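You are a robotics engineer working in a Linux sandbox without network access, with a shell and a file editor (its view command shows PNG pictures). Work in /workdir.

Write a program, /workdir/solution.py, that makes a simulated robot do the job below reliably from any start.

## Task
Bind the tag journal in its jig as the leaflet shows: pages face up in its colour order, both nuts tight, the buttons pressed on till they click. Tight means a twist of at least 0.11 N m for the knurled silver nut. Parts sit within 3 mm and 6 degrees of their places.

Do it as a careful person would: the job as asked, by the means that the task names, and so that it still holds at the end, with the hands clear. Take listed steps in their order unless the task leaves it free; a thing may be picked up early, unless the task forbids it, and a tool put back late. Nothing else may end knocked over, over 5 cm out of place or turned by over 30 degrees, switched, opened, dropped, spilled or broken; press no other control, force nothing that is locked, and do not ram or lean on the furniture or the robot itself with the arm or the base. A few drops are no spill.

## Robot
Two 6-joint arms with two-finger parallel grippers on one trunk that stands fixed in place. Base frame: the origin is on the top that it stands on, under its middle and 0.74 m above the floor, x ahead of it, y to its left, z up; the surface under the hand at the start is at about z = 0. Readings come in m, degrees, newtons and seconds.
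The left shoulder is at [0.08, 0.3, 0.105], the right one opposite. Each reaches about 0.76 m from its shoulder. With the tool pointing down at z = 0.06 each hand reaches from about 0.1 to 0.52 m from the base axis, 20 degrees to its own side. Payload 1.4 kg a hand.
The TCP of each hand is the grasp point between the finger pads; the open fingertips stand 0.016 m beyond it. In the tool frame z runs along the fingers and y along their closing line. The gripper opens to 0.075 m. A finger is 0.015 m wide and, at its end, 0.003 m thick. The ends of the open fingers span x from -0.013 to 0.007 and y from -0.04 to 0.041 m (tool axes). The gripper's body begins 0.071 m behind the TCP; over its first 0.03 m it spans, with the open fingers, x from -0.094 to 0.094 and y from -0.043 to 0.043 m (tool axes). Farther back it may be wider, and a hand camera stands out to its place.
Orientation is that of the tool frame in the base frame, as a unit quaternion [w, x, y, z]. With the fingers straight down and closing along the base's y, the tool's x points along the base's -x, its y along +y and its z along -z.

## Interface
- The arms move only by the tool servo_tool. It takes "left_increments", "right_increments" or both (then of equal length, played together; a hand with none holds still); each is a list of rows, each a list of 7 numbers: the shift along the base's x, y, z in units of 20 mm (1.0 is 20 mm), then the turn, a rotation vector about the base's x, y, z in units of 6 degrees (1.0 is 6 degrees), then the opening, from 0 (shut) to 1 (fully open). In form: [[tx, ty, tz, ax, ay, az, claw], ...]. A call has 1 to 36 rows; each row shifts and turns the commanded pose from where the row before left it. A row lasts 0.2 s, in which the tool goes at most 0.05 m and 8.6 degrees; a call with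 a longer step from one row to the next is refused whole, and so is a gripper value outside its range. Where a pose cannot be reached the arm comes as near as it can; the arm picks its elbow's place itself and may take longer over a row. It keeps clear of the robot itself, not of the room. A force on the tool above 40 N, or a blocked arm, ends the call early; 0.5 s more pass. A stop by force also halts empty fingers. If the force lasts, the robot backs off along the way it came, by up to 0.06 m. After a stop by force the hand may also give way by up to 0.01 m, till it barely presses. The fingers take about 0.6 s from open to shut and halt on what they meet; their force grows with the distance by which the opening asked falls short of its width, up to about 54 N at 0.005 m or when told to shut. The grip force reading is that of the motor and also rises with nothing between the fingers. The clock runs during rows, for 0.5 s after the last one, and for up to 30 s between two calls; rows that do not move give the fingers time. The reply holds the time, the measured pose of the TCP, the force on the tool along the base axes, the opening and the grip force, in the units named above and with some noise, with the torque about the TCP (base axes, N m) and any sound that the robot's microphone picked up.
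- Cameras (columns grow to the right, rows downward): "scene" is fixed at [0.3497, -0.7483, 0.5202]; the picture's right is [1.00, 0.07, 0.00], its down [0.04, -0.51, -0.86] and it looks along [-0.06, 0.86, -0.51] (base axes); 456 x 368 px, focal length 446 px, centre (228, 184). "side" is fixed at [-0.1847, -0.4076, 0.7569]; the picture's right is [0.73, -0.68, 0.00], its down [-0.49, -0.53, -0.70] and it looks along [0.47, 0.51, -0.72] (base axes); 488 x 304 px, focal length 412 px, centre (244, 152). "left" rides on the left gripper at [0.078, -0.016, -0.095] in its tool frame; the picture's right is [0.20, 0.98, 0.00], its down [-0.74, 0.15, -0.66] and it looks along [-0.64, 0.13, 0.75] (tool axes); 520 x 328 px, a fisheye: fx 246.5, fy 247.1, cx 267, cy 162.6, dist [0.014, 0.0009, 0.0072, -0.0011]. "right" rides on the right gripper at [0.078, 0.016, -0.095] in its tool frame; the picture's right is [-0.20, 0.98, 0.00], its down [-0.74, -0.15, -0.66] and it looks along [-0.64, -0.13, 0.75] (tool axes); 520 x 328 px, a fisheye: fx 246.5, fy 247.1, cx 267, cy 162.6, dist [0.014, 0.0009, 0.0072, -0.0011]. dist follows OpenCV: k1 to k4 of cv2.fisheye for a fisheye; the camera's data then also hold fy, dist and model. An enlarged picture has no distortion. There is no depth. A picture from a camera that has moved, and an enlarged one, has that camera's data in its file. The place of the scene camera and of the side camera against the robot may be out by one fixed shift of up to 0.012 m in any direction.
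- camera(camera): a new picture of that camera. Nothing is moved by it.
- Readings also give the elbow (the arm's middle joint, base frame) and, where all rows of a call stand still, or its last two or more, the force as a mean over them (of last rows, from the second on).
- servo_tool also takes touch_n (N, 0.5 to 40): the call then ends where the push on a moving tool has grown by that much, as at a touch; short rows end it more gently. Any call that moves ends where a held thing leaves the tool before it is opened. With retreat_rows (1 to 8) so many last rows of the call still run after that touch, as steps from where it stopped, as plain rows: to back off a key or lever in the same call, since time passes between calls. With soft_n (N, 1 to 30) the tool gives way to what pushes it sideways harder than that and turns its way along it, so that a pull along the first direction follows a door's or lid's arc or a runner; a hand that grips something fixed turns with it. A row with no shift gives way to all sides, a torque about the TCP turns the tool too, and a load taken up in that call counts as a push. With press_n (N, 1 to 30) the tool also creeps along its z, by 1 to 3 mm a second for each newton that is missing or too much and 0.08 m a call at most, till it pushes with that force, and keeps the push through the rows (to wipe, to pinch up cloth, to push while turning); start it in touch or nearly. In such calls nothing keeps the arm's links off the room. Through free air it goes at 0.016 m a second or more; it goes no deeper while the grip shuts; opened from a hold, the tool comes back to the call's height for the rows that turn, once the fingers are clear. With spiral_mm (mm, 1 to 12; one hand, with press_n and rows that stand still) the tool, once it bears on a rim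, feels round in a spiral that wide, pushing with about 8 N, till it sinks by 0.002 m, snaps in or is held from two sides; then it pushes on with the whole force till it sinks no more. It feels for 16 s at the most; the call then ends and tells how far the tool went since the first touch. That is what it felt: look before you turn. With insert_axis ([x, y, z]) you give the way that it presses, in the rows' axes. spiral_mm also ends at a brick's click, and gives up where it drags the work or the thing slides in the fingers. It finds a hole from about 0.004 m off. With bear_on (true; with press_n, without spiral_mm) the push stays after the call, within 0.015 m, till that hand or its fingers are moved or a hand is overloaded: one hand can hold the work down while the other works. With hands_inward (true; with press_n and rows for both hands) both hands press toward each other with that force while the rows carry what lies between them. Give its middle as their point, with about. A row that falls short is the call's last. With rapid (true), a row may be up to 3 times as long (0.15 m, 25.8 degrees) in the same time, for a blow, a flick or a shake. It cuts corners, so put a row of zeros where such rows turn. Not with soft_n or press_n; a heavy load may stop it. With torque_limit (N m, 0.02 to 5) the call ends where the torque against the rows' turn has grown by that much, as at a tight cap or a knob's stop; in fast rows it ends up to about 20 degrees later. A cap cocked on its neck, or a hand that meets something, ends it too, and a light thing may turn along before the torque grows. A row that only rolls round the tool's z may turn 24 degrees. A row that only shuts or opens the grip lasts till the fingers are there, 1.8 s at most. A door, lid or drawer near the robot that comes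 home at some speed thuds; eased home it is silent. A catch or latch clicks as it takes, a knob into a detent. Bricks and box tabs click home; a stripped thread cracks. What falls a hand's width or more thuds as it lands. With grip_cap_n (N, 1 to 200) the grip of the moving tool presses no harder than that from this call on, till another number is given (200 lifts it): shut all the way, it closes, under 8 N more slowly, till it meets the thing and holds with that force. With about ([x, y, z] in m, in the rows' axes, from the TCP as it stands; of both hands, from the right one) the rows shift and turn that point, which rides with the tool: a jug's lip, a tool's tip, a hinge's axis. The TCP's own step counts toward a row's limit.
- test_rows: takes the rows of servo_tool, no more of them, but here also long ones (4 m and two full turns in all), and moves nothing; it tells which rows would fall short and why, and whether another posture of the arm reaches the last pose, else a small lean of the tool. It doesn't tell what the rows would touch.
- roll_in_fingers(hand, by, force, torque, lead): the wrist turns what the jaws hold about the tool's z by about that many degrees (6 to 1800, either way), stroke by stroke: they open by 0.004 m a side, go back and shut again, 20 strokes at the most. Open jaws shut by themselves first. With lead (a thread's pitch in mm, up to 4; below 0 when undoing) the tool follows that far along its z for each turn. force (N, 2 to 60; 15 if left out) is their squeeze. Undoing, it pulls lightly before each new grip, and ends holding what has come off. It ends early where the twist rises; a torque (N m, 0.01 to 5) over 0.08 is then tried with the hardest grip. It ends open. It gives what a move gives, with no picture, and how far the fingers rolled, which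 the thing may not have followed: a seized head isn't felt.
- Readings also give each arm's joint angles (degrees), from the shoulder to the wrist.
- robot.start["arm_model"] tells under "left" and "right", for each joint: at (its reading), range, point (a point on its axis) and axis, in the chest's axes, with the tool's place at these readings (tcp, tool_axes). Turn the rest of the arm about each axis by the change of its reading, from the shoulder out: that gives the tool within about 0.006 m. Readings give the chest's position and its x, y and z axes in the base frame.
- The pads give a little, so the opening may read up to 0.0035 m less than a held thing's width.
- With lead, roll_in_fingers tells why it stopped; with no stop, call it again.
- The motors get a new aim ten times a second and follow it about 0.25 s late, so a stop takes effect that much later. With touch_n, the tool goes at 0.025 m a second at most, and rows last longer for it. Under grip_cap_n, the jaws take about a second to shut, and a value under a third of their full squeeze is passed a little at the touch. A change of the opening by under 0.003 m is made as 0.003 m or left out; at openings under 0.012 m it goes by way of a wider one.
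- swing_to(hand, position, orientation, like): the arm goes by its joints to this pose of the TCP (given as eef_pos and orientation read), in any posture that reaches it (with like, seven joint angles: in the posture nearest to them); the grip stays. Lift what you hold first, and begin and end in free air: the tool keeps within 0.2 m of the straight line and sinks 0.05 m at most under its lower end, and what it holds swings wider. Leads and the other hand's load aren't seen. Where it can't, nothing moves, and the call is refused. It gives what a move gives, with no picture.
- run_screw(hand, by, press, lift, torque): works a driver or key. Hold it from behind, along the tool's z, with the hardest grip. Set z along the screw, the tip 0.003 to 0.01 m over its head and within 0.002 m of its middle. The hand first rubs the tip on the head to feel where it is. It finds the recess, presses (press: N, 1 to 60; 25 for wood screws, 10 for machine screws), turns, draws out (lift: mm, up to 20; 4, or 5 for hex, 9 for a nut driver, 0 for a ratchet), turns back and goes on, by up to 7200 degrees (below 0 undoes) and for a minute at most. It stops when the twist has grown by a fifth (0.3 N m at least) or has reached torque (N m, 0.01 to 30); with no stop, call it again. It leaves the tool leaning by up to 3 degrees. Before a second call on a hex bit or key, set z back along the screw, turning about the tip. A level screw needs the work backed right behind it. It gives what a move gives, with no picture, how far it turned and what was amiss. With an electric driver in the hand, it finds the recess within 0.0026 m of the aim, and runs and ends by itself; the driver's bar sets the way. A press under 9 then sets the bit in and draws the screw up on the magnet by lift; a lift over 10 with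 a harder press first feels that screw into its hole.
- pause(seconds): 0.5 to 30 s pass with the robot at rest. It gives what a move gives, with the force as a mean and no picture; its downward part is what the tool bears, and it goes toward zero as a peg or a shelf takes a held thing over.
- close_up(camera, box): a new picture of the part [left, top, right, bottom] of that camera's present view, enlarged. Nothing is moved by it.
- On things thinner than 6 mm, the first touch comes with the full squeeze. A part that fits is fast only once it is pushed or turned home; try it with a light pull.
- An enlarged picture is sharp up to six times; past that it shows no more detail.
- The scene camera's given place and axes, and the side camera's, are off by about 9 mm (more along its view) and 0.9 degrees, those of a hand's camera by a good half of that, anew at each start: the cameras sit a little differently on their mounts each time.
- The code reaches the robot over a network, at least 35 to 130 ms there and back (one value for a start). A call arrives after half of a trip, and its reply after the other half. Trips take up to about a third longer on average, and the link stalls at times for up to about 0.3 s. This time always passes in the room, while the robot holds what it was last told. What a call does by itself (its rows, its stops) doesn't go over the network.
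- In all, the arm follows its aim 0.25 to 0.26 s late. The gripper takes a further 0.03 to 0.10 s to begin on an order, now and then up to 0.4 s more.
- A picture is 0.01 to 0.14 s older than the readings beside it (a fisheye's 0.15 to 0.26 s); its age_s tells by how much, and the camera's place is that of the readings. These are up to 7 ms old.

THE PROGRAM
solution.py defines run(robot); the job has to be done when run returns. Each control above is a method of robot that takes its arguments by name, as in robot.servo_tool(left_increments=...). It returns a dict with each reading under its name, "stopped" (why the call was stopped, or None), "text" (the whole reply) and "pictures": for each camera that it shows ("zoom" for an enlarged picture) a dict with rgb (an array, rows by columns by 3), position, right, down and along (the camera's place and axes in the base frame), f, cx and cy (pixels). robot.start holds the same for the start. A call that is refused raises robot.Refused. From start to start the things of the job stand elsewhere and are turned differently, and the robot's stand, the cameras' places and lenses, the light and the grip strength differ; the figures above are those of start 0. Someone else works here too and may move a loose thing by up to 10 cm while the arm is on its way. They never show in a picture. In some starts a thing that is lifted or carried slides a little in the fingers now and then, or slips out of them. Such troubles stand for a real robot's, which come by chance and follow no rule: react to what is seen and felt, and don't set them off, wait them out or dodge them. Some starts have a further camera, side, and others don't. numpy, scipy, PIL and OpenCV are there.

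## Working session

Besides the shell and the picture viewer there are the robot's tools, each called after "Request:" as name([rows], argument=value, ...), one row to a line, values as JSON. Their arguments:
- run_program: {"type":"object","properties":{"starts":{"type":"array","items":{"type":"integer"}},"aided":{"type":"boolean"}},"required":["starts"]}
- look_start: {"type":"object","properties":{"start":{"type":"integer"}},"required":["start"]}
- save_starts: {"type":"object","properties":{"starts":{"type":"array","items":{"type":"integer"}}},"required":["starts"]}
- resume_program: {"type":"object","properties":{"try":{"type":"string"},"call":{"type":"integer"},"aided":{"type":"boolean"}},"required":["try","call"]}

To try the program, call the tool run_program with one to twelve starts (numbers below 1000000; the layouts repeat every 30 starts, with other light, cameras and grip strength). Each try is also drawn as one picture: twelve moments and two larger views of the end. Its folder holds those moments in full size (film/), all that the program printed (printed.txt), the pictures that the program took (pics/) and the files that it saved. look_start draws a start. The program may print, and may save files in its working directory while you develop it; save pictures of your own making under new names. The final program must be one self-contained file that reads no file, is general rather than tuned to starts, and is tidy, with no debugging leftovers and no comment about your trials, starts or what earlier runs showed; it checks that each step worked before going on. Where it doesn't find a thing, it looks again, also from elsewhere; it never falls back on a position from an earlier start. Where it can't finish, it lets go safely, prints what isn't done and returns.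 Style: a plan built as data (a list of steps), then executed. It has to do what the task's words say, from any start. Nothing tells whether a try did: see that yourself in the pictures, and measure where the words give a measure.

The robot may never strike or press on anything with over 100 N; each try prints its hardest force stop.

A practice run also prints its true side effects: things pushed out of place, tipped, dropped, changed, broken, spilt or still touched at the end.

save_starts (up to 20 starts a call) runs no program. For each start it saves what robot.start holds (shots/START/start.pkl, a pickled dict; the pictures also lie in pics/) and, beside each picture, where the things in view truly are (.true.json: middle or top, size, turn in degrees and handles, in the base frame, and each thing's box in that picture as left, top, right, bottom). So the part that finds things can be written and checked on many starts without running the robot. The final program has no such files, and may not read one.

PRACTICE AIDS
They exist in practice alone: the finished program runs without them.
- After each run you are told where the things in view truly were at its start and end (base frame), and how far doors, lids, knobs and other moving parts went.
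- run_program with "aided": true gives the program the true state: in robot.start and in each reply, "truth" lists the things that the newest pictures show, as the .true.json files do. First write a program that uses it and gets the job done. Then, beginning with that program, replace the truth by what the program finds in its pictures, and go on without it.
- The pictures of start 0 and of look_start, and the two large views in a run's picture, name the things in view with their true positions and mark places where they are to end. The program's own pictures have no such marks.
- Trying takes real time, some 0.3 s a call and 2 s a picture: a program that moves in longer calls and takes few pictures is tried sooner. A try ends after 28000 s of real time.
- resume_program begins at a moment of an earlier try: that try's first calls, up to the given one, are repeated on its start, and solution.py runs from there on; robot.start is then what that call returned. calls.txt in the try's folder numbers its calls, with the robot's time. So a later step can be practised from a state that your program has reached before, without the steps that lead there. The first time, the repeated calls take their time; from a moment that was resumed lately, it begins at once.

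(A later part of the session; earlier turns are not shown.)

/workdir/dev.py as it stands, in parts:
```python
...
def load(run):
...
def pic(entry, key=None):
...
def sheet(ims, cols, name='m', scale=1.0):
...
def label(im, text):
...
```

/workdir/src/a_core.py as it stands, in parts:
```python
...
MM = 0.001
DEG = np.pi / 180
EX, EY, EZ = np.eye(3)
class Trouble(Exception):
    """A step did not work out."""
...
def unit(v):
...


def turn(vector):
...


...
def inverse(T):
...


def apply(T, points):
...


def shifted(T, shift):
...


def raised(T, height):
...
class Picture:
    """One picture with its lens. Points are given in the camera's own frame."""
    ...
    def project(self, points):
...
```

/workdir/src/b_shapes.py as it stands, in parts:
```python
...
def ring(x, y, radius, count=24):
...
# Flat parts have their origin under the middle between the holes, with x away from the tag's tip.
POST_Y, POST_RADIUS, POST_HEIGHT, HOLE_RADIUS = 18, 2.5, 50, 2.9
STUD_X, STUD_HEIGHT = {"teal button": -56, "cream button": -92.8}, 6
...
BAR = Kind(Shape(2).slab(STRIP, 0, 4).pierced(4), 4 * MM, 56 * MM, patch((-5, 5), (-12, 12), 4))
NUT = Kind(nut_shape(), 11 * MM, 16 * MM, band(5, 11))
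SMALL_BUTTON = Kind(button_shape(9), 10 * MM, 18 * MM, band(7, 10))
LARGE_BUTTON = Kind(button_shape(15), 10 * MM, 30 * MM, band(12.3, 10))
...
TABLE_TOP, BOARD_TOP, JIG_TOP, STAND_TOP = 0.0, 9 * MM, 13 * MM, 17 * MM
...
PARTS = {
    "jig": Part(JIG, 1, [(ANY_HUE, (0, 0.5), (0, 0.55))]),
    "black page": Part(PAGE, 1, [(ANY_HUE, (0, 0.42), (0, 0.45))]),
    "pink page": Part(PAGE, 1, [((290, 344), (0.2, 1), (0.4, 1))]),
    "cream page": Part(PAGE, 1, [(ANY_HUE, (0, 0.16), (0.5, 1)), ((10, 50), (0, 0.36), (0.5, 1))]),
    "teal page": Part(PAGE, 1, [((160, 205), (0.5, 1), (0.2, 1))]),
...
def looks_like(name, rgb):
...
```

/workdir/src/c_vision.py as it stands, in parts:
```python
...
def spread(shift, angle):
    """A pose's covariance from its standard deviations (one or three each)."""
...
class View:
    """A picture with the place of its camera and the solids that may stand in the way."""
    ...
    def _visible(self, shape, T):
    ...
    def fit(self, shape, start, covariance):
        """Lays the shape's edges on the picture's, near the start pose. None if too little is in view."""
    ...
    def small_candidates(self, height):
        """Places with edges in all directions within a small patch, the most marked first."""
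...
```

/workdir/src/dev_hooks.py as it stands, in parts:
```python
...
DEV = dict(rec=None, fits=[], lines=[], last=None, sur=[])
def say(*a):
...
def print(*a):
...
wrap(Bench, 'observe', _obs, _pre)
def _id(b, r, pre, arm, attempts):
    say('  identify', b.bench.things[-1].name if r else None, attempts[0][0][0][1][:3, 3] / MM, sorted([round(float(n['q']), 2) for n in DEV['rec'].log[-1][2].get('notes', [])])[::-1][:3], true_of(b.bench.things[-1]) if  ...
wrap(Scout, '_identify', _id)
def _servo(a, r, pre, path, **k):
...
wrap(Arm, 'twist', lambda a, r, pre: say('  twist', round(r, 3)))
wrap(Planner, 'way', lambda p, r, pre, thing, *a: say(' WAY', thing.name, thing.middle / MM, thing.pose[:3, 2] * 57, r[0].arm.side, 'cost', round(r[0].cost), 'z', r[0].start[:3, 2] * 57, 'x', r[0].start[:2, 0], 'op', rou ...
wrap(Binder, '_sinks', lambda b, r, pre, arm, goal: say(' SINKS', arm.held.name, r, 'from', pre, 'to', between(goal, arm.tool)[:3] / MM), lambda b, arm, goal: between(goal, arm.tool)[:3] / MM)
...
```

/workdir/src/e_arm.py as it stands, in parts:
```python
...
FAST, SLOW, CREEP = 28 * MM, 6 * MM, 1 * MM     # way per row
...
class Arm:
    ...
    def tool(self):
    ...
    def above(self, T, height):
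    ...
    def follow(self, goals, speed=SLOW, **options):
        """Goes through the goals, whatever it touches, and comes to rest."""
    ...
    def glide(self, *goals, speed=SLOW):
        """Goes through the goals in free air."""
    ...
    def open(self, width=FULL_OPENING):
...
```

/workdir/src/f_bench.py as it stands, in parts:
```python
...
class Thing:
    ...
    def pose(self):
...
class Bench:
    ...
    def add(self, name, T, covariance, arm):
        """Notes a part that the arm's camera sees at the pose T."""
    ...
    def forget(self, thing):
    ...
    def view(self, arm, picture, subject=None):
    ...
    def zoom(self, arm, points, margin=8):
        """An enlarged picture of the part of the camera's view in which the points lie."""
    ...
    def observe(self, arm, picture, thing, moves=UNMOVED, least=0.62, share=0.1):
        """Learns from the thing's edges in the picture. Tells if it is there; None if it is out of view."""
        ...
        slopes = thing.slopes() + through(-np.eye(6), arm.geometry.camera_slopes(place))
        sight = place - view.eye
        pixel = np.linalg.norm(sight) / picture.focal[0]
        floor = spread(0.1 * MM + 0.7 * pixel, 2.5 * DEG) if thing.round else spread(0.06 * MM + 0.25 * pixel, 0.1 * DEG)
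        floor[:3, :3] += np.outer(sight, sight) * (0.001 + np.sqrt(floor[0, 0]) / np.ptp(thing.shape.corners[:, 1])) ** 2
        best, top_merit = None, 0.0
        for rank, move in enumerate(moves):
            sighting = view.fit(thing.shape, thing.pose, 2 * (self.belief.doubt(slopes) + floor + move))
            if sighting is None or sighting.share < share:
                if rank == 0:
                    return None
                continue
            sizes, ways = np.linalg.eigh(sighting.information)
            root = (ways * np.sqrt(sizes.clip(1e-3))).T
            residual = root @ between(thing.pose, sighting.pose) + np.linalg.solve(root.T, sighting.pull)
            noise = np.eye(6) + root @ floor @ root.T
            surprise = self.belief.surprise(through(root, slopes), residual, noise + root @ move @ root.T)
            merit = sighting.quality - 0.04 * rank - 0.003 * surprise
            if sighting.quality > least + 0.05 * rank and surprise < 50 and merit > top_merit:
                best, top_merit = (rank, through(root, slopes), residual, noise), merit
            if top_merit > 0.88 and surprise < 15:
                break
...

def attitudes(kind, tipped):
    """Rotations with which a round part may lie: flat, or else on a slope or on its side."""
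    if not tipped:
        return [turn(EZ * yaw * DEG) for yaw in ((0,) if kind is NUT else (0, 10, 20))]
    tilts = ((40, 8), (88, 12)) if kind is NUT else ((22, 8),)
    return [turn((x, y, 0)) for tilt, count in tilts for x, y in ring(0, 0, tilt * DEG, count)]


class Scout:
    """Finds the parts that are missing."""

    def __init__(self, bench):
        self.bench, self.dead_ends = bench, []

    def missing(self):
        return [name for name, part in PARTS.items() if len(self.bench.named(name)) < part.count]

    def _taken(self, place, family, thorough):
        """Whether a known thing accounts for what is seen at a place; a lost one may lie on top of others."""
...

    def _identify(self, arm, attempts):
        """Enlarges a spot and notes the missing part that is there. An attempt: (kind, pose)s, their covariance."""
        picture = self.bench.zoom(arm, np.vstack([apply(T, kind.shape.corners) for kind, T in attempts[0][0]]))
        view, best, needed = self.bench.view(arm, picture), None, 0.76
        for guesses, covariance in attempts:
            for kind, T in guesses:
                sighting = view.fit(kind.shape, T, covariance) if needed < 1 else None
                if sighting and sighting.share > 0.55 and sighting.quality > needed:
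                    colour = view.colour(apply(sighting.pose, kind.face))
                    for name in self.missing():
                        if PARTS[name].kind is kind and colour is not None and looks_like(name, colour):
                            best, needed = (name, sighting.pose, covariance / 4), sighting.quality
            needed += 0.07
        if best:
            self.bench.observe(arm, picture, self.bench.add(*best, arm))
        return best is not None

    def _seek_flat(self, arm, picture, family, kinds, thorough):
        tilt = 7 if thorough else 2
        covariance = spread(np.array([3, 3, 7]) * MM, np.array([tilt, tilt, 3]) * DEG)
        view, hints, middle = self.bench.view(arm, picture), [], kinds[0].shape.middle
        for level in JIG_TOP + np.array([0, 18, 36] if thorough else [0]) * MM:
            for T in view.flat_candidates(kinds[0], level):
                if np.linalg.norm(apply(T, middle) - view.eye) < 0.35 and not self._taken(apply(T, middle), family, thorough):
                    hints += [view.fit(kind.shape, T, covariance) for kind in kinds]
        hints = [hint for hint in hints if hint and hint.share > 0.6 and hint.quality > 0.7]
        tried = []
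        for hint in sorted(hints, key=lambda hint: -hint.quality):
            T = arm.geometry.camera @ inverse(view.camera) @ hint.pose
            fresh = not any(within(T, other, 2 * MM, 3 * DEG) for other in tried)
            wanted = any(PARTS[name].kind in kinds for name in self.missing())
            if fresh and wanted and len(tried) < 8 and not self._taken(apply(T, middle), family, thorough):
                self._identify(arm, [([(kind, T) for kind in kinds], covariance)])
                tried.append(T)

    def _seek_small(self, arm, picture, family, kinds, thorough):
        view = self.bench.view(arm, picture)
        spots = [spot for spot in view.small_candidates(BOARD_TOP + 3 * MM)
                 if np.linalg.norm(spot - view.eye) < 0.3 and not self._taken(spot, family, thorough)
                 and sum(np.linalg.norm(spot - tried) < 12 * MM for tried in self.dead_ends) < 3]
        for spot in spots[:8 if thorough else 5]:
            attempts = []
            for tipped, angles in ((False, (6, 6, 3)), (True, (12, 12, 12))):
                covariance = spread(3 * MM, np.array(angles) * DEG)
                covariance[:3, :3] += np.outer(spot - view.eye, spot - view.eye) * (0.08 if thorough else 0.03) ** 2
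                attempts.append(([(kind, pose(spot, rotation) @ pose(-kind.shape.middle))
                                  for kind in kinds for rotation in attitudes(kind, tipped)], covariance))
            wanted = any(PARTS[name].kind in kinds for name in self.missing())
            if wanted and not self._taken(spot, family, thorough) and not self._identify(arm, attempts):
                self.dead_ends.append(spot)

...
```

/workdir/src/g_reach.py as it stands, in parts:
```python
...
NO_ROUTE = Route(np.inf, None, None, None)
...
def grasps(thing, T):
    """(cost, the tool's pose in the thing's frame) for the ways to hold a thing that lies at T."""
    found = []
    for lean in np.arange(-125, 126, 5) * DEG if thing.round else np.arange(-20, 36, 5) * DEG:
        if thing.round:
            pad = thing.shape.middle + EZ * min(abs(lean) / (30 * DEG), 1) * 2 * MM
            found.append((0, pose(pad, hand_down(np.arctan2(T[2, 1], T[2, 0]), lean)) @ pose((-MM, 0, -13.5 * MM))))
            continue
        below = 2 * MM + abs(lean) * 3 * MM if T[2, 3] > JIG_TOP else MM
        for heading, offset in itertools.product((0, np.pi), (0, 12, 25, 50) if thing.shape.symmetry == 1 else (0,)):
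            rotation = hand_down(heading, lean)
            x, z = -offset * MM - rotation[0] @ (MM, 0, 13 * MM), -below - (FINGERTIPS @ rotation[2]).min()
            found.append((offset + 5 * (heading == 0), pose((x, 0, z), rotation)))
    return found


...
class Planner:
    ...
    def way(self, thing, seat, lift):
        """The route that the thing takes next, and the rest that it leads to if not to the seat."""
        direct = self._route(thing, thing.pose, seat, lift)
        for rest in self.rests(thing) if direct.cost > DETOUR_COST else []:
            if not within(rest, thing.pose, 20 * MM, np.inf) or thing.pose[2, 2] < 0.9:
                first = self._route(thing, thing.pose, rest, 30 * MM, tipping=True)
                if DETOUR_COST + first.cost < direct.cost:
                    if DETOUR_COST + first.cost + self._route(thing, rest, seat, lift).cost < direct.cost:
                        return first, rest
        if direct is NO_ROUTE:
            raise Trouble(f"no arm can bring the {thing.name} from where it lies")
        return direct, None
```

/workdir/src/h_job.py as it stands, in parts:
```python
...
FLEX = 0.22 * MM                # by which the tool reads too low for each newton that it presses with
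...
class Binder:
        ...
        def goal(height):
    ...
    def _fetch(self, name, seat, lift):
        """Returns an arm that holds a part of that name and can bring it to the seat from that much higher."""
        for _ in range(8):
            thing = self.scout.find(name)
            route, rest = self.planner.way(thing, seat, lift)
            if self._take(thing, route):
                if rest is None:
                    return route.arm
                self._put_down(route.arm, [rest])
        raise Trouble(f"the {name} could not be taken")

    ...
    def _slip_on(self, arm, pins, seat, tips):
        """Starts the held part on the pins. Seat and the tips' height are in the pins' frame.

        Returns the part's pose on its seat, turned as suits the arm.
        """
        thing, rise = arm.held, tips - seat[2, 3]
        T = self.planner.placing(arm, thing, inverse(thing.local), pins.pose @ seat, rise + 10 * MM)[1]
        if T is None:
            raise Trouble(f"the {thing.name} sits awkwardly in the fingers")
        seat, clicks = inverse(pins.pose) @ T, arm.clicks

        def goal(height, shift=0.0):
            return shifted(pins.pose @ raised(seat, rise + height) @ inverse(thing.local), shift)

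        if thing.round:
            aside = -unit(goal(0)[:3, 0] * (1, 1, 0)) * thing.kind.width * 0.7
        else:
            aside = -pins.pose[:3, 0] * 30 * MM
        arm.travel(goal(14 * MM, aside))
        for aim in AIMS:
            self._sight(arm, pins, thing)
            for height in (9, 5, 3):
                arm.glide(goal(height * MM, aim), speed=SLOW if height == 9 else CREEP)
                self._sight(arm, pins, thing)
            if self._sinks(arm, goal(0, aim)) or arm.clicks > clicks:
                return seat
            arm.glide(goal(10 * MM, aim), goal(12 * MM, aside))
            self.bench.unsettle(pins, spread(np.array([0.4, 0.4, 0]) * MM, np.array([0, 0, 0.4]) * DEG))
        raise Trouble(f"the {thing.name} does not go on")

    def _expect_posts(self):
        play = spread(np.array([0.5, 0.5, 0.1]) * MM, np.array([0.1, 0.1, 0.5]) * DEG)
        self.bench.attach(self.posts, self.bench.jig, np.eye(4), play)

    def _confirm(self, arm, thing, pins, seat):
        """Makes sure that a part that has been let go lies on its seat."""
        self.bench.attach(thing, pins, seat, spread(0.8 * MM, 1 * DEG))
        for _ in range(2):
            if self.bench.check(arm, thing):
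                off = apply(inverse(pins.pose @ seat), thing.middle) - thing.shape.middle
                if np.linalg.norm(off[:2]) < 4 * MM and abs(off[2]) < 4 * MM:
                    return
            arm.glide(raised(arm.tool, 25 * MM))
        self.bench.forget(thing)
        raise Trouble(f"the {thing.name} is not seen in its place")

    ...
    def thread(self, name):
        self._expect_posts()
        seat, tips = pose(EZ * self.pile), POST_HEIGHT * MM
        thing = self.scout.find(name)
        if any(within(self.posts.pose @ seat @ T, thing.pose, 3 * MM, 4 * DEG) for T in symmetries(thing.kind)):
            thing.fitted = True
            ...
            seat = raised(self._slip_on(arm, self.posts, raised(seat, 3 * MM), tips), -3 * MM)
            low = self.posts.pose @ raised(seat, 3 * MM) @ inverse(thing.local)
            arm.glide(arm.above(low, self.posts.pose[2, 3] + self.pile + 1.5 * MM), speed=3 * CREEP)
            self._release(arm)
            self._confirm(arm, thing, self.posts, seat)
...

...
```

```bash
cd /workdir && T=runs/023_start0/trace.txt; grep -E "identify|SINKS|SEATED|TROUBLE|cpu" $T | cut -c1-150 | head -90; grep -E "obs . (posts|jig)" $T | awk '{print $4,$5,$6,$7,$8}' | tr '\n' ';' | cut -c1-3800
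```

```text
[4]   identify purple page [417.4 357.5  12.4] [0.92, 0.92] T[12,-9,5] y-90 t0
[5]   identify yellow page [330.1 203.3  16.8] [0.93, 0.93] T[5,-5,0] y-90 t0
[6]   identify None [327.7 258.5  12.6] [0.7] 
[7]   identify None [404.3 209.3   6.5] [0.48, 0.45, 0.45] 
[8]   identify None [212.3 243.3   6.5] [1.0, 0.75, 0.72] 
[9]   identify nut [232.3 267.3   6.5] [0.86, 0.86, 0.86] T[-124,-275,-7] y85 t0
[10]   identify None [312.3 251.3   6.5] [0.77, 0.76, 0.76] 
[13]   identify jig [344.2  38.6  13.4] [0.95, 0.95] 
[14]   identify cream page [431.7 204.3  17.2] [0.93, 0.92] T[1,-6,0] y-90 t0
[15]   identify spacer [232.5 127.3  15.7] [1.0, 1.0] T[0,-4,0] y-90 t0
[16]   identify None [205.1  71.6   6.5] [0.63, 0.49, 0.49] 
[17]   identify None [257.1  71.6   6.5] [0.79, 0.75, 0.67] 
[20]   identify pink page [ 339.8 -141.4   14.7] [0.92, 0.92] T[-2,-4,0] y-90 t0
[21]   identify spacer [233.1  14.4  16.0] [1.0, 1.0] T[0,-3,0] y-90 t0
[22]   identify spacer [233.5 -42.0  14.5] [1.0, 1.0] T[-1,-3,0] y-90 t0
[23]   identify brass bar [ 234.1 -182.4   12.7] [0.99, 0.98, 0.98] T[-2,-3,0] y-90 t0
[24]   identify nut [117.2   4.7   6.5] [0.98, 0.77, 0.67] T[-3,-3,-3] y85 t0
[25]   identify None [ 261.2 -101.3    6.5] [0.93, 0.92, 0.85] 
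[28]   identify spacer [ 236.0 -101.3   13.6] [0.95, 0.95] T[0,-2,1] y-90 t0
[29]   identify None [214.7 182.1   7.0] [0.28, 0.27, 0.24] 
[30]   identify None [210.7  72.1   7.0] [0.31, 0.28, 0.28] 
[31]   identify None [230.7 260.1   7.0] [0.4, 0.33, 0.3] 
[32]   identify None [230.7 292.1   7.0] [0.96, 0.72, 0.69] 
[33]   identify None [268.7 258.1   7.0] [0.36, 0.34, 0.33] 
[36]   identify teal page [335.8 352.5  14.8] [0.92, 0.92] T[1,-3,1] y-90 t0
[37]   identify None [241.4 351.1  15.4] [0.64] 
[38]   identify None [259.3 317.5   7.0] [0.59, 0.44, 0.44] 
[39]   identify None [261.3 303.5   7.0] [0.45, 0.44, 0.42] 
[40]   identify None [257.3 243.5   7.0] [0.92, 0.34, 0.33] 
[41]   identify None [221.3 349.5   7.0] [0.42, 0.4, 0.4] 
[42]   identify None [257.3 275.5   7.0] [0.35, 0.35, 0.33] 
[48]   identify None [ 437.8 -136.4   14.1] [0.85] 
[49]   identify red cover [ 437.7 -136.4   12.7] [0.99, 0.99] T[-2,-4,3] y-90 t0
[50]   identify None [  75.1 -101.3    7.0] [0.65, 0.46, 0.27] 
[53]   identify spacer [233.2  71.7  15.2] [1.0, 1.0] T[-1,-2,0] y-90 t0
[54]   identify spacer [233.2 187.9  13.2] [0.84, 0.84] T[0,-2,0] y-90 t0
[59]   identify cream button [ 335.8 -295.2    7.0] [1.0, 1.0, 0.27] 
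[70]   identify teal button [ 505.5 -254.5    7.0] [1.0, 1.0, 1.0] 
[111]   identify None [402.7 361.6  48.3] [0.63] 
[112]   identify None [422.4 355.3  29.7] [0.7] 
[117]   identify None [ 332.3 -124.5   28.6] [0.74] 
[120]   identify black page [244.8 352.5  13.6] [0.97, 0.94] T[1,-1,0] y-90 t0
[143]  SINKS black page True from [-0.1  0.3  2.9] to [ 0.2  0.2 -3.5]
[147]  SEATED black page [ 0.0  0.5  0.4 -0.6  0.2 -0.0]
[171]  SINKS spacer True from [ 0.1 -0.4  4.9] to [ 0.6 -0.6 -5.0]
[175]  SEATED spacer [-0.5 -0.2  0.6 -0.3 -0.1  0.0]
[199]  SINKS pink page True from [-0.5 -0.0  1.0] to [ 0.1 -0.3 -5.6]
[203]  SEATED pink page [ 0.3  0.1  0.4 -0.0  0.2 -0.1]
[227]  SINKS spacer True from [ 0.1 -0.5  1.7] to [ 0.5  0.2 -3.7]
[231]  SEATED spacer [ 0.2  0.9  0.2 -0.4 -0.1 -0.2]
[255]  SINKS cream page True from [-0.4 -0.3  3.5] to [ 0.9  0.2 -3.7]
[259]  SEATED cream page [ 0.4  0.8  0.7 -0.1  0.1 -0.2]
[282]  SINKS spacer True from [0.4 0.0 3.8] to [ 0.3 -0.4 -4.5]
[286]  SEATED spacer [-0.2  0.2  0.2 -0.4 -0.1 -0.4]
[311]  SINKS teal page False from [-0.0  0.4  3.3] to [ 0.9  0.7 -2.4]
[324]  SINKS teal page True from [-0.7 -0.6  3.9] to [ 0.4  0.1 -6.6]
[328]  SEATED teal page [ 0.3  0.5  0.1 -0.4  0.2 -0.2]
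[352]  SINKS spacer True from [-0.4 -0.4  3.7] to [ 0.6 -0.2 -4.6]
[359] TROUBLE in _confirm the spacer is not seen in its place
[365]   identify spacer [350.1  33.4  52.3] [1.0, 0.99] T[1,0,-1] y-89 t0
[388]  SINKS spacer True from [-0.3 -0.6  3.3] to [ 0.1  0.3 -3.9]
[392]  SEATED spacer [ 0.1 -0.2  0.1 -0.5  0.3 -0.1]
[416]  SINKS yellow page True from [0.5 0.1 3.4] to [-0.4 -0.0 -4.2]
[420]  SEATED yellow page [-0.5  0.3  0.4 -0.4  0.0  0.1]
[444]  SINKS spacer True from [-0.3 -0.2  3.4] to [-0.4  0.2 -6.0]
[448]  SEATED spacer [-0.2 -0.1 -0.2 -0.4  0.1 -0.3]
[472]  SINKS purple page True from [-0.1  0.7  4.1] to [ 0.4  0.2 -4.4]
[476]  SEATED purple page [-0.1  0.8  0.1 -0.5  0.1  0.1]
[500]  SINKS spacer True from [ 0.8 -0.4  4.8] to [ 0.1 -1.2 -4.4]
[504]  SEATED spacer [-0.6  0.2 -0.3 -0.8 -0.1 -0.2]
[528]  SINKS red cover True from [-0.1 -0.1  3.6] to [-0.6 -0.3 -6.5]
[532]  SEATED red cover [ 0.2  0.2 -0.3 -0.4  0.1 -0.2]
[555]  SINKS brass bar True from [-1.0 -0.1  3.7] to [-0.0 -0.0 -4.8]
[559]  SEATED brass bar [-0.4 -0.1 -0.5 -0.3 -0.1 -0.1]
[571]   identify None [319.0 111.4   6.5] [0.49, 0.42, 0.38] 
[572]   identify None [217.0  71.4   6.5] [0.6, 0.43, 0.41] 
[573]   identify nut [321.0 325.4   6.5] [0.88, 0.86, 0.65] T[-225,-332,11] y85 t0
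[573] TROUBLE in way no arm can bring the nut from where it lies
[575] TROUBLE in way no arm can bring the nut from where it lies
[577] TROUBLE in way no arm can bring the nut from where it lies
[579] TROUBLE in way no arm can bring the nut from where it lies
[581] TROUBLE in way no arm can bring the nut from where it lies
[585] cpu 285
jig True q95 sh0.97 chi0;jig True q96 sh0.54 chi1;posts True q77 sh1.00 chi0;jig True q96 sh0.40 chi6;posts True q91 sh0.75 chi1;jig True q96 sh0.39 chi1;posts True q94 sh0.65 chi1;jig True q95 sh0.39 chi2;posts True q93 sh0.61 chi1;jig True q96 sh0.78 chi3;posts True q74 sh0.97 chi4;jig True q95 sh0.52 chi11;posts True q97 sh0.77 chi4;jig True q94 sh0.53 chi4;posts True q98 sh0.66 chi1;jig True q93 sh0.55 chi19;posts True q97 sh0.67 chi18;jig True q92 sh0.14 chi2;posts None   ;jig True q98 sh0.15 chi2;posts None   ;jig True q99 sh0.14 chi1;posts None   ;jig True q99 sh0.14 chi0;posts None   ;jig True q97 sh0.78 chi3;posts True q84 sh0.89 chi4;jig True q96 sh0.52 chi2;posts True q97 sh0.61 chi1;jig True q95 sh0.53 chi2;posts True q98 sh0.61 chi0;jig True q96 sh0.56 chi6;posts True q95 sh0.51 chi2;jig True q97 sh0.53 chi1;posts True q86 sh0.81 chi1;jig True q95 sh0.40 chi3;posts True q95 sh0.59 chi1;jig True q92 sh0.40 chi5;posts True q96 sh0.48 chi1;jig True q95 sh0.40 chi3;posts True q95 sh0.45 chi1;jig True q95 sh0.66 chi2;posts True q81 sh0.79 chi3;jig True q97 sh0.52 chi10;posts True q95 sh0.61 chi4;jig True q96 sh0.54 chi1;posts True q96 sh0.49 chi1;jig True q95 sh0.55 chi1;posts True q97 sh0.44 chi0;jig True q96 sh0.53 chi1;posts True q80 sh0.71 chi3;jig True q96 sh0.40 chi7;posts True q98 sh0.51 chi2;jig True q95 sh0.39 chi2;posts True q95 sh0.37 chi1;jig True q95 sh0.39 chi1;posts True q94 sh0.33 chi0;jig True q95 sh0.56 chi6;posts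 True q85 sh0.71 chi8;jig True q96 sh0.41 chi5;posts True q98 sh0.42 chi8;jig True q95 sh0.40 chi1;posts True q97 sh0.41 chi4;jig True q95 sh0.40 chi1;posts True q97 sh0.40 chi2;jig True q96 sh0.68 chi1;posts True q81 sh0.68 chi4;jig True q95 sh0.53 chi7;posts True q95 sh0.50 chi3;jig True q94 sh0.54 chi1;posts True q95 sh0.42 chi1;jig True q95 sh0.54 chi1;posts True q95 sh0.37 chi1;jig True q94 sh0.66 chi3;posts True q80 sh0.67 chi3;jig True q96 sh0.54 chi6;posts True q95 sh0.43 chi3;jig True q96 sh0.54 chi7;posts True q97 sh0.35 chi1;jig True q96 sh0.55 chi12;posts True q94 sh0.37 chi5;jig True q96 sh0.54 chi0;posts True q81 sh0.63 chi4;jig True q95 sh0.39 chi5;posts True q97 sh0.33 chi1;jig True q95 sh0.39 chi1;posts True q93 sh0.29 chi0;jig True q96 sh0.40 chi1;posts True q84 sh0.27 chi0;jig True q96 sh0.64 chi3;posts True q70 sh0.57 chi3;jig True q95 sh0.52 chi4;posts True q94 sh0.37 chi3;jig True q97 sh0.55 chi1;posts True q93 sh0.26 chi1;jig True q96 sh0.55 chi6;posts True q96 sh0.25 chi1;jig True q96 sh0.53 chi1;posts True q83 sh0.52 chi3;jig True q96 sh0.40 chi3;posts True q87 sh0.31 chi1;jig True q94 sh0.39 chi1;posts True q76 sh0.17 chi1;jig True q95 sh0.40 chi11;posts True q79 sh0.16 chi3;jig True q95 sh0.64 chi1;posts True q86 sh0.47 chi2;jig True q96 sh0.56 chi4;posts True q96 sh0.39 chi4;jig True q95 sh0.58 chi0;posts True q97 sh0.24 chi0;jig True q96 sh0.58 chi2;posts True q94 sh0.22 chi0;jig True q92 sh0.14 chi0;posts None   ;jig True q95 sh0.15 chi2;posts None   ;jig True q96 sh0.15 chi0;posts None   ;jig True q98 sh0.15 chi1;posts None   ;jig True q95 sh0.15 chi1;posts None   ;jig True q96 sh0.15 chi1;posts True q82 sh0.16 chi2;jig True q96 sh0.15 chi2;posts None q82 sh0.09 chi;jig True q98 sh0.15 chi1;posts None q75 sh0.10 chi;
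```

```bash
cd /workdir && T=runs/023_start0/trace.txt; grep -E "^\[(35[0-9]|17[6-9]|18[0-9]|19[0-2])\]" $T | grep -v wide | cut -c1-190; ./show.py 23 9 573 50 24 8 25 189 191 356 358 546 552 -best -s 0.6 -c 4
```

```text
[176]    servo l 34 tool [270.1 456.8 125.9] lag [ 0.2 -3.2  0.7] F [3 2 2] Mz 0.07 op 65.5 0.0
[177]    servo r 32 tool [ 336.9 -143.4   87.7] lag [-0.7 -0.9  1.3] F [0 0 2] Mz -0.03 op 75.0 0.1
[178]    servo r 3 tool [ 336.8 -143.4   87.7] lag [-0.5 -0.5  0.6] F [0 0 1] Mz -0.04 op 75.0 0.1
[180]    obs r pink page True q100 sh0.65 chi0 [ 0.1  0.1  0.2 -0.0  0.1  0.0] at [ 337.6 -141.1   17.0] L T[0,0,0] y-90 t0
[181]    servo r 9 tool [ 338.0 -142.3   45.9] lag [ 0.5 -0.0  1.3] F [0 0 2] Mz -0.02 op 75.0 0.1
[182]    obs r pink page True q100 sh0.71 chi0 [-0.2 -0.1 -0.0  0.1  0.1  0.0] at [ 337.6 -141.1   17.0] L T[0,0,0] y-90 t0
[183]    servo r 8 tool [ 337.8 -142.1   33.0] lag [ 0.2  0.2 -0.4] F [1 0 2] Mz -0.03 op 75.0 0.0
[184]    obs r pink page True q100 sh0.74 chi1 [0.0 0.3 0.2 0.0 0.0 0.0] at [ 337.6 -141.0   17.1] L T[0,-1,0] y-90 t0
[185]    servo r 4 tool [ 338.0 -142.0   32.1] lag [0.4 0.2 0.5] F [0 0 2] Mz -0.03 op 75.0 0.1
[186]    servo r 5 25 tool [ 338.0 -141.0   30.9] lag [ 0.1  1.1 -0.9] F [-2 -1  0] Mz 0.03 op 55.3 26.3
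[187]    servo r 7 tool [ 338.4 -140.1   55.3] lag [ 0.4  0.9 -3.5] F [ 0  0 -3] Mz -0.03 op 55.3 26.6
[188]    obs r pink page True q97 sh0.68 chi1 [-0.2  0.3  0.8  0.0 -0.0  0.5] at [ 1.9  0.6 12.9]  T[0,0,0] y-89 t0
[189]    servo r 14 tool [347.2   3.5  92.4] lag [-0.6 -0.1  2.9] F [1 0 2] Mz 0.06 op 55.3 26.5
[190]    obs r pink page True q94 sh0.36 chi0 [-0.0 -0.2  0.1  0.1 -0.1  0.0] at [ 2.0  0.6 12.8]  T[-1,1,1] y-90 t1
[190]    obs r jig True q92 sh0.14 chi2 [ 1.1  0.2  0.1  0.0 -0.2 -0.0] at [347.4  33.8  12.5] L 
[190]    obs r posts None
[191]    servo r 8 tool [348.1  34.3  84.2] lag [-0.1  0.7 -0.3] F [-5 -6 -2] Mz 0.03 op 55.3 26.6
[192]    obs r pink page True q96 sh0.50 chi0 [ 0.0  0.1 -0.1 -0.1 -0.1 -0.1] at [ 1.9  0.6 12.9]  T[1,0,0] y-90 t1
[192]    obs r jig True q98 sh0.15 chi2 [-0.8 -0.1  0.0 -0.0  0.1  0.1] at [347.4  33.8  12.5] L 
[192]    obs r posts None
[350]    servo l 5 tool [347.8  33.5  74.0] lag [-1.3  0.0 -1.2] F [ 5 -6  1] Mz 0.05 op 55.5 20.6
[351]    servo l 5 tool [348.5  33.5  73.2] lag [-1.2  0.4  0.5] F [-2  1 -1] Mz 0.01 op 55.5 20.5
[352]    servo l 5 tool [349.4  32.7  72.0] lag [-0.5 -0.1  1.8] F [ 0 -1  2] Mz -0.01 op 55.5 20.7
[352]  SINKS spacer True from [-0.4 -0.4  3.7] to [ 0.6 -0.2 -4.6]
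[353]    servo l 10 tool [349.0  34.8  58.9] lag [0.2 2.0 9.7] F [ 0 -3 18] Mz 0.0 op 55.5 21.5
[354]    servo l 3 tool [350.4  34.9  51.0] lag [ 1.4  1.0 -3.0] F [-1  0  5] Mz -0.01 op 65.6 0.0
[355]    servo l 6 tool [352.5  35.3  70.0] lag [ 2.0  0.2 -6.0] F [-2  1 -2] Mz 0.02 op 65.6 0.1
[356]    obs l spacer False q51/60/66 sh0.85 chi11/4/3 [  0.6   4.1  -0.1 -12.0   4.2  -1.8] at [348.1  34.0  31.5]  T[1,0,-5] y-90 t0
[357]    servo l 6 tool [354.8  36.1  95.0] lag [ 2.0  1.0 -0.5] F [-4  3 -2] Mz 0.08 op 65.6 0.1
[358]    obs l spacer True q58/90/64 sh0.27 chi18/12/2 [ 0.6  5.5 -2.5 -2.6  0.1 -0.3] at [348.9  38.8  29.3]  T[0,-5,-3] y-90 t0
[359]    servo l 7 tool [356.1  37.3 120.9] lag [1.0 1.1 0.7] F [-6  5 -3] Mz 0.0 op 65.6 0.1
[359] TROUBLE in _confirm the spacer is not seen in its place
[359] PRINT thread the spacer on the posts: the spacer is not seen in its place
```

View /workdir/pics/m.png

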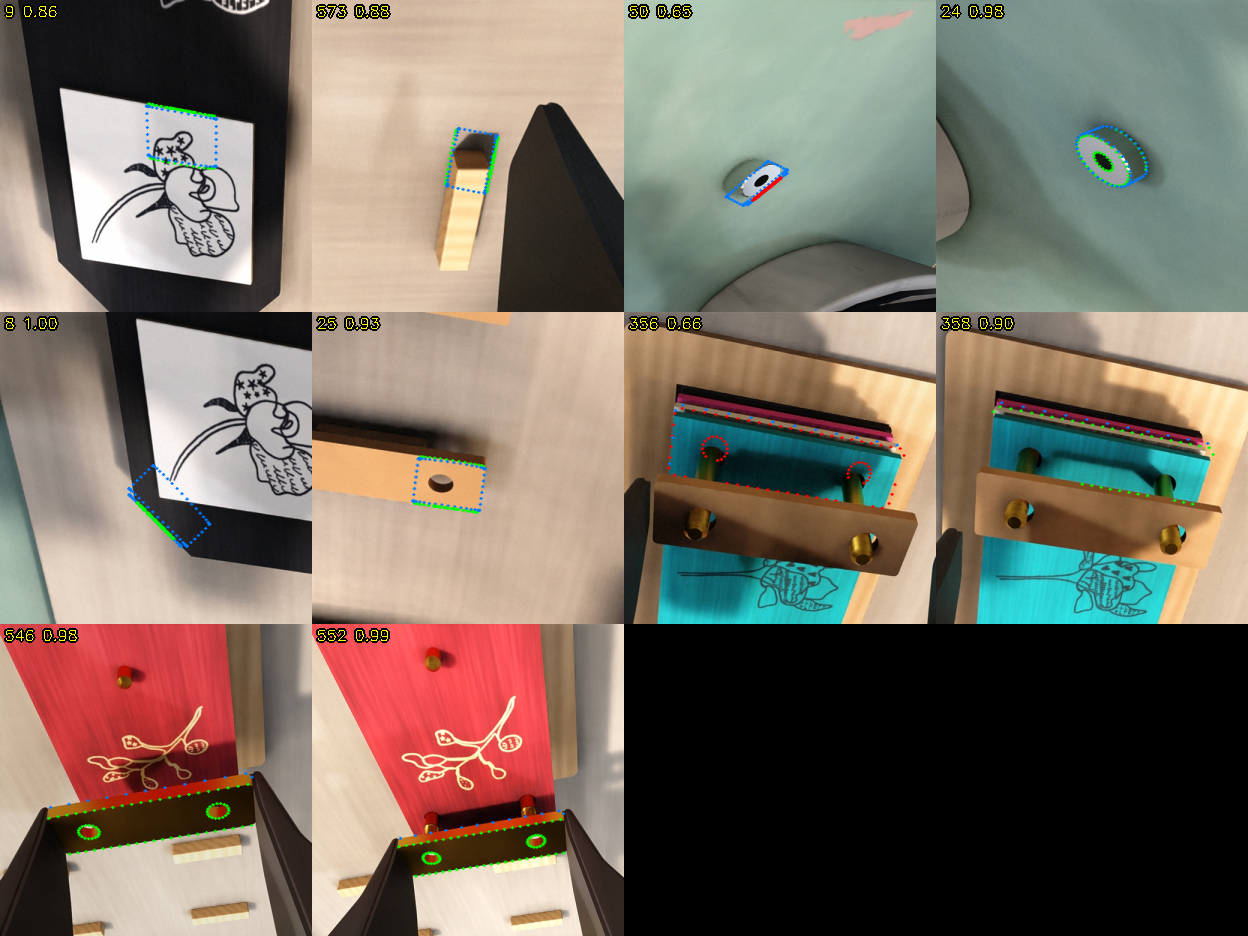

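```bash
cd /workdir && python - <<'EOF'
from dev import *
L=load(23)
ims=[]
for i,box in ((356,(60,200,220,400)),(356,(320,220,480,420)),(134,None),(137,None)):
    while not L[i][2]['pictures']: i+=1
    im=pic(L[i])['rgb']
    if box: im=cv2.resize(im[box[1]:box[3],box[0]:box[2]],None,fx=2.6,fy=2.6,interpolation=cv2.INTER_CUBIC)
    ims.append((255*(im/255.)**.7).astype(np.uint8))
sheet(ims[:3],3)
EOF
grep -A1 -E "SINKS.*True" runs/023_start0/trace.txt | grep servo | cut -c1-110
```

```text
[144]    servo l 16 tool [349.0  33.1  32.0] lag [ 0.8 -0.5  1.9] F [0 0 2] Mz 0.01 op 55.5 20.7
[172]    servo l 15 tool [348.6  33.7  33.9] lag [-0.0  0.1  1.4] F [ 2 -2  1] Mz 0.01 op 55.5 21.3
[200]    servo r 14 tool [348.0  33.6  38.7] lag [0.1 0.1 2.2] F [1 1 2] Mz -0.02 op 55.3 26.5
[228]    servo l 13 tool [348.6  33.4  39.6] lag [0.2 0.6 1.6] F [ 0 -1  2] Mz 0.06 op 55.5 20.9
[256]    servo l 12 tool [348.8  32.9  42.8] lag [0.3 1.1 1.8] F [-1  0  2] Mz 0.01 op 55.5 21.1
[283]    servo l 12 tool [349.3  34.9  45.6] lag [0.6 2.0 1.9] F [-1  0  3] Mz 0.05 op 55.5 21.6
[325]    servo l 9 tool [349.0  33.1  50.7] lag [0.2 0.2 4.1] F [-1  0  2] Mz -0.01 op 55.5 21.1
[353]    servo l 10 tool [349.0  34.8  58.9] lag [0.2 2.0 9.7] F [ 0 -3 18] Mz 0.0 op 55.5 21.5
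[389]    servo l 10 tool [349.6  32.2  52.1] lag [ 0.7 -0.4  3.1] F [-1  0  2] Mz 0.04 op 55.5 20.4
[417]    servo l 8 tool [349.3  34.6  53.7] lag [0.4 0.8 1.7] F [ 0 -2  2] Mz 0.0 op 55.0 24.2
[445]    servo l 8 tool [349.0  31.7  57.1] lag [ 0.2 -0.4  2.6] F [ 1 -1  2] Mz -0.02 op 55.3 26.2
[473]    servo l 6 tool [348.3  34.8  63.4] lag [-0.4  1.2  5.9] F [ 3 -4 12] Mz 0.01 op 55.4 26.3
[501]    servo l 6 tool [348.6  33.8  67.4] lag [ 0.0 -0.8  6.9] F [ 3 -3 14] Mz 0.03 op 55.5 20.9
[529]    servo r 5 tool [347.6  32.8  67.9] lag [-0.4 -0.6  3.9] F [5 5 9] Mz 0.02 op 55.5 21.0
[556]    servo r 4 tool [348.0  33.2  67.2] lag [-0.4  0.1 -0.7] F [4 4 1] Mz 0.03 op 55.5 21.5
```

View /workdir/pics/m.png

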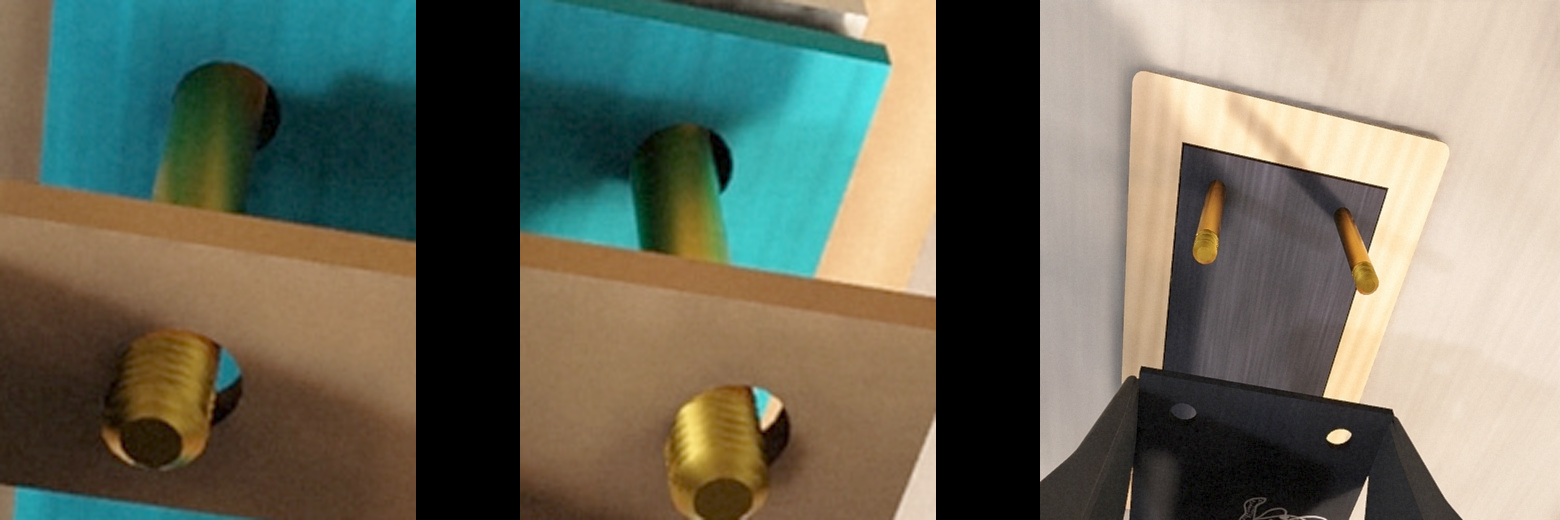

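```bash
cd /workdir && python - <<'EOF'
p='/workdir/src/h_job.py'; s=open(p).read()
s=s.replace('''            low = self.posts.pose @ raised(seat, 3 * MM) @ inverse(thing.local)
            arm.glide(arm.above(low, self.posts.pose[2, 3] + self.pile + 1.5 * MM), speed=3 * CREEP)
''','''            self._lower(arm, self.posts.pose @ seat)
''')
s=s.replace('''    def _expect_posts(self):''','''    def _lower(self, arm, seat):
        """Takes a plate down the posts to just above its seat, and jiggles it if it hangs where their thread ends."""
        grasp = inverse(arm.held.local)
        low = arm.above(raised(seat, 1.5 * MM) @ grasp, seat[2, 3] + MM)
        past = raised(seat, (THREAD_FOOT - 4.5) * MM - self.pile) @ grasp
        for radius in (1, 1.5, 2, 2.5):
            arm.follow([past], 2 * CREEP)
            if arm.tool[2, 3] + FLEX * arm.thrust < past[2, 3] + 3 * MM:
                break
            arm.follow([shifted(raised(past, 1.5 * MM), (x, y, 0)) for x, y in ring(0, 0, radius * MM, 8)], CREEP)
        arm.follow([low], 3 * CREEP)

    def _expect_posts(self):''')
s=s.replace("aside = -pins.pose[:3, 0] * 30 * MM","aside = -pins.pose[:3, 0] * (30 if goal(0)[:3, 0] @ pins.pose[:3, 0] > 0 else 50) * MM")
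s=s.replace("abs(off[2]) < 4 * MM","abs(off[2]) < 2.3 * MM")
s=s.replace('''            route, rest = self.planner.way(thing, seat, lift)
            if self._take''','''            route, rest = self.planner.way(thing, seat, lift)
            if route is NO_ROUTE:
                self.bench.forget(thing)
                raise Trouble(f"no arm can bring the {name} from where it lies")
            if self._take''')
open(p,'w').write(s)
p='/workdir/src/b_shapes.py'; s=open(p).read()
s=s.replace("POST_Y, POST_RADIUS, POST_HEIGHT, HOLE_RADIUS = 18, 2.5, 50, 2.9","POST_Y, POST_RADIUS, THREAD_FOOT, POST_HEIGHT, HOLE_RADIUS = 18, 2.5, 40, 50, 2.9")
open(p,'w').write(s)
p='/workdir/src/g_reach.py'; s=open(p).read()
s=s.replace('''        if direct is NO_ROUTE:
            raise Trouble(f"no arm can bring the {thing.name} from where it lies")
''','')
s=s.replace("below = 2 * MM + abs(lean) * 3 * MM if T[2, 3] > JIG_TOP else MM","below = ((0 if thing.kind is BAR else 1.5) + 3 * abs(lean) if T[2, 3] > JIG_TOP else 1) * MM")
open(p,'w').write(s)
p='/workdir/src/dev_hooks.py'; s=open(p).read()
s=s.replace("lambda p, r, pre, thing, *a: say(' WAY'","lambda p, r, pre, thing, *a: r[0].arm and say(' WAY'")
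s=s.replace("def _id(b, r, pre, arm, attempts):\n","def _id(b, r, pre, arm, attempts):\n    DEV['rec'].log[-1][2]['camera'] = arm.geometry.camera; DEV['rec'].log[-1][2]['guess'] = attempts[0][0][0][1]\n")
open(p,'w').write(s)
p='/workdir/src/f_bench.py'; s=open(p).read()
s=s.replace('''            if sighting is None or sighting.share < share:
                if rank == 0:
                    return None
                continue
''','''            if sighting is None or sighting.share < share:
                if rank == 0:
                    return None
                continue
            share = max(share, 0.7 * sighting.share)
''')
a=s.index('    def _identify'); b=s.index('    def _seek_flat')
s=s[:a]+'''    def _identify(self, arm, attempts):
        """Enlarges a spot and notes the missing part that is there, if there is one."""
        picture = self.bench.zoom(arm, np.vstack([apply(T, kind.shape.corners) for kind, T in attempts[0][0]]))
        best = recognise(self.bench.view(arm, picture), attempts, self.missing())
        if best:
            self.bench.observe(arm, picture, self.bench.add(*best, arm))
        return best is not None

'''+s[b:]
a=s.index('            attempts = []\n'); b=s.index('            wanted = any(PARTS[name].kind in kinds for name in self.missing())\n            if wanted and not self._taken(spot')
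s=s[:a]+'            attempts = small_guesses(kinds, spot, view.eye, 0.08 if thorough else 0.03)\n'+s[b:]
a=s.index('def attitudes'); b=s.index('class Scout')
s=s[:a]+'''def small_guesses(kinds, spot, eye, depth_doubt):
    """Attempts for round parts seen at a spot: lying flat, or else on a slope or on their side."""
    flat = [(kind, EZ * yaw * DEG) for kind in kinds for yaw in ((0,) if kind is NUT else (0, 10, 20))]
    tipped = [(kind, (x, y, 0)) for kind in kinds for tilt, count in (((40, 8), (88, 12)) if kind is NUT else ((22, 8),))
              for x, y in ring(0, 0, tilt * DEG, count)]
    along = np.r_[spot - eye, 0, 0, 0] * depth_doubt
    return [([(kind, pose(spot, turn(vector)) @ pose(-kind.shape.middle)) for kind, vector in attitudes],
             spread(4 * MM, np.array(angles) * DEG) + np.outer(along, along))
            for attitudes, angles in ((flat, (5, 5, 3)), (tipped, (12, 12, 12)))]


def recognise(view, attempts, names):
    """Name, pose and covariance of the part that fits best. An attempt: (kind, pose) guesses and their covariance."""
    best, needed = None, 0.76
    for guesses, covariance in attempts:
        for kind, T in guesses:
            sighting = view.fit(kind.shape, T, covariance) if needed < 1 else None
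            if sighting and sighting.share > 0.55 and sighting.quality > needed:
                facing = unit(apply(inverse(sighting.pose), view.eye))[2]
                colour = view.colour(apply(sighting.pose, kind.face * (1, 1, facing > 0)))
                for name in names if abs(facing) > 0.35 and colour is not None else []:
                    if PARTS[name].kind is kind and looks_like(name, colour):
                        best, needed = (name, sighting.pose, covariance / 4), sighting.quality
        needed += 0.07
    return best


'''+s[b:]
open(p,'w').write(s)
EOF
cat > off31.py <<'EOF'
# offline: small-part recognition on the 008 recordings
from lib import *
import time
def cases(starts):
  for st in starts:
    L=load(f'runs/008_start{st}'); 
    for i,e in enumerate(L):
        if e[0]=='camera':
            p=Picture(pic(e)); v=View(p,p.read,[]); spots=None; truth=e[2]['truth']
        elif e[0]=='close_up':
            if spots is None: spots=v.small_candidates(.012)
            z=Picture(pic(e)); vz=View(z,z.read,[])
            T=[t for t in truth if 'nut' in t['name'] or 'button' in t['name']]
            t=min(T,key=lambda t:np.linalg.norm(vz.project(np.array(t['centre']))-z.size/2))
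            near=[s for s in spots if np.linalg.norm(s-t['centre'])<.03]
            yield st,i,vz,t,(min(near,key=lambda s:np.linalg.norm(s-t['centre'])) if near else None)
if __name__=='__main__':
  ims=[]; n=ok=0
  for st,i,vz,t,spot in cases(map(int,sys.argv[1:])):
    n+=1; t0=time.time()
    r=spot is not None and recognise(vz,small_guesses([NUT,SMALL_BUTTON,LARGE_BUTTON],spot,vz.eye,.03),['nut','teal button','cream button'])
    tilt=np.degrees(np.arccos(abs(r[1][2,2]))) if r else -1
    good=r and r[0].split()[0] in t['name'] and abs(tilt-t['tilt'])<12
    ok+=bool(good)
    if not good or t['tilt']>5:
        im=vz.picture.rgb.copy()
        if spot is not None: cv2.drawMarker(im,tuple(map(int,vz.project(spot))),(255,0,0))
        if r:
            for u in vz.project(apply(r[1],vz._visible(PARTS[r[0]].kind.shape,r[1])[0][:,:3])): cv2.circle(im,tuple(map(int,u)),2,(0,255,0),-1)
        ims.append(label(cv2.resize(im[60:-60,60:-60],(220,220),interpolation=cv2.INTER_AREA),f"{st}:{i} t{t['tilt']} {tilt:.0f} d{np.linalg.norm(t['centre']-vz.eye)*100:.0f}"))
  print(ok,n); sheet(ims,7)
EOF
time python off31.py 0 1 2 3 4 5 7 9 16 17 21 28
```

```text
50 60
real	0m52.305s
user	0m53.662s
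sys	0m1.185s
```

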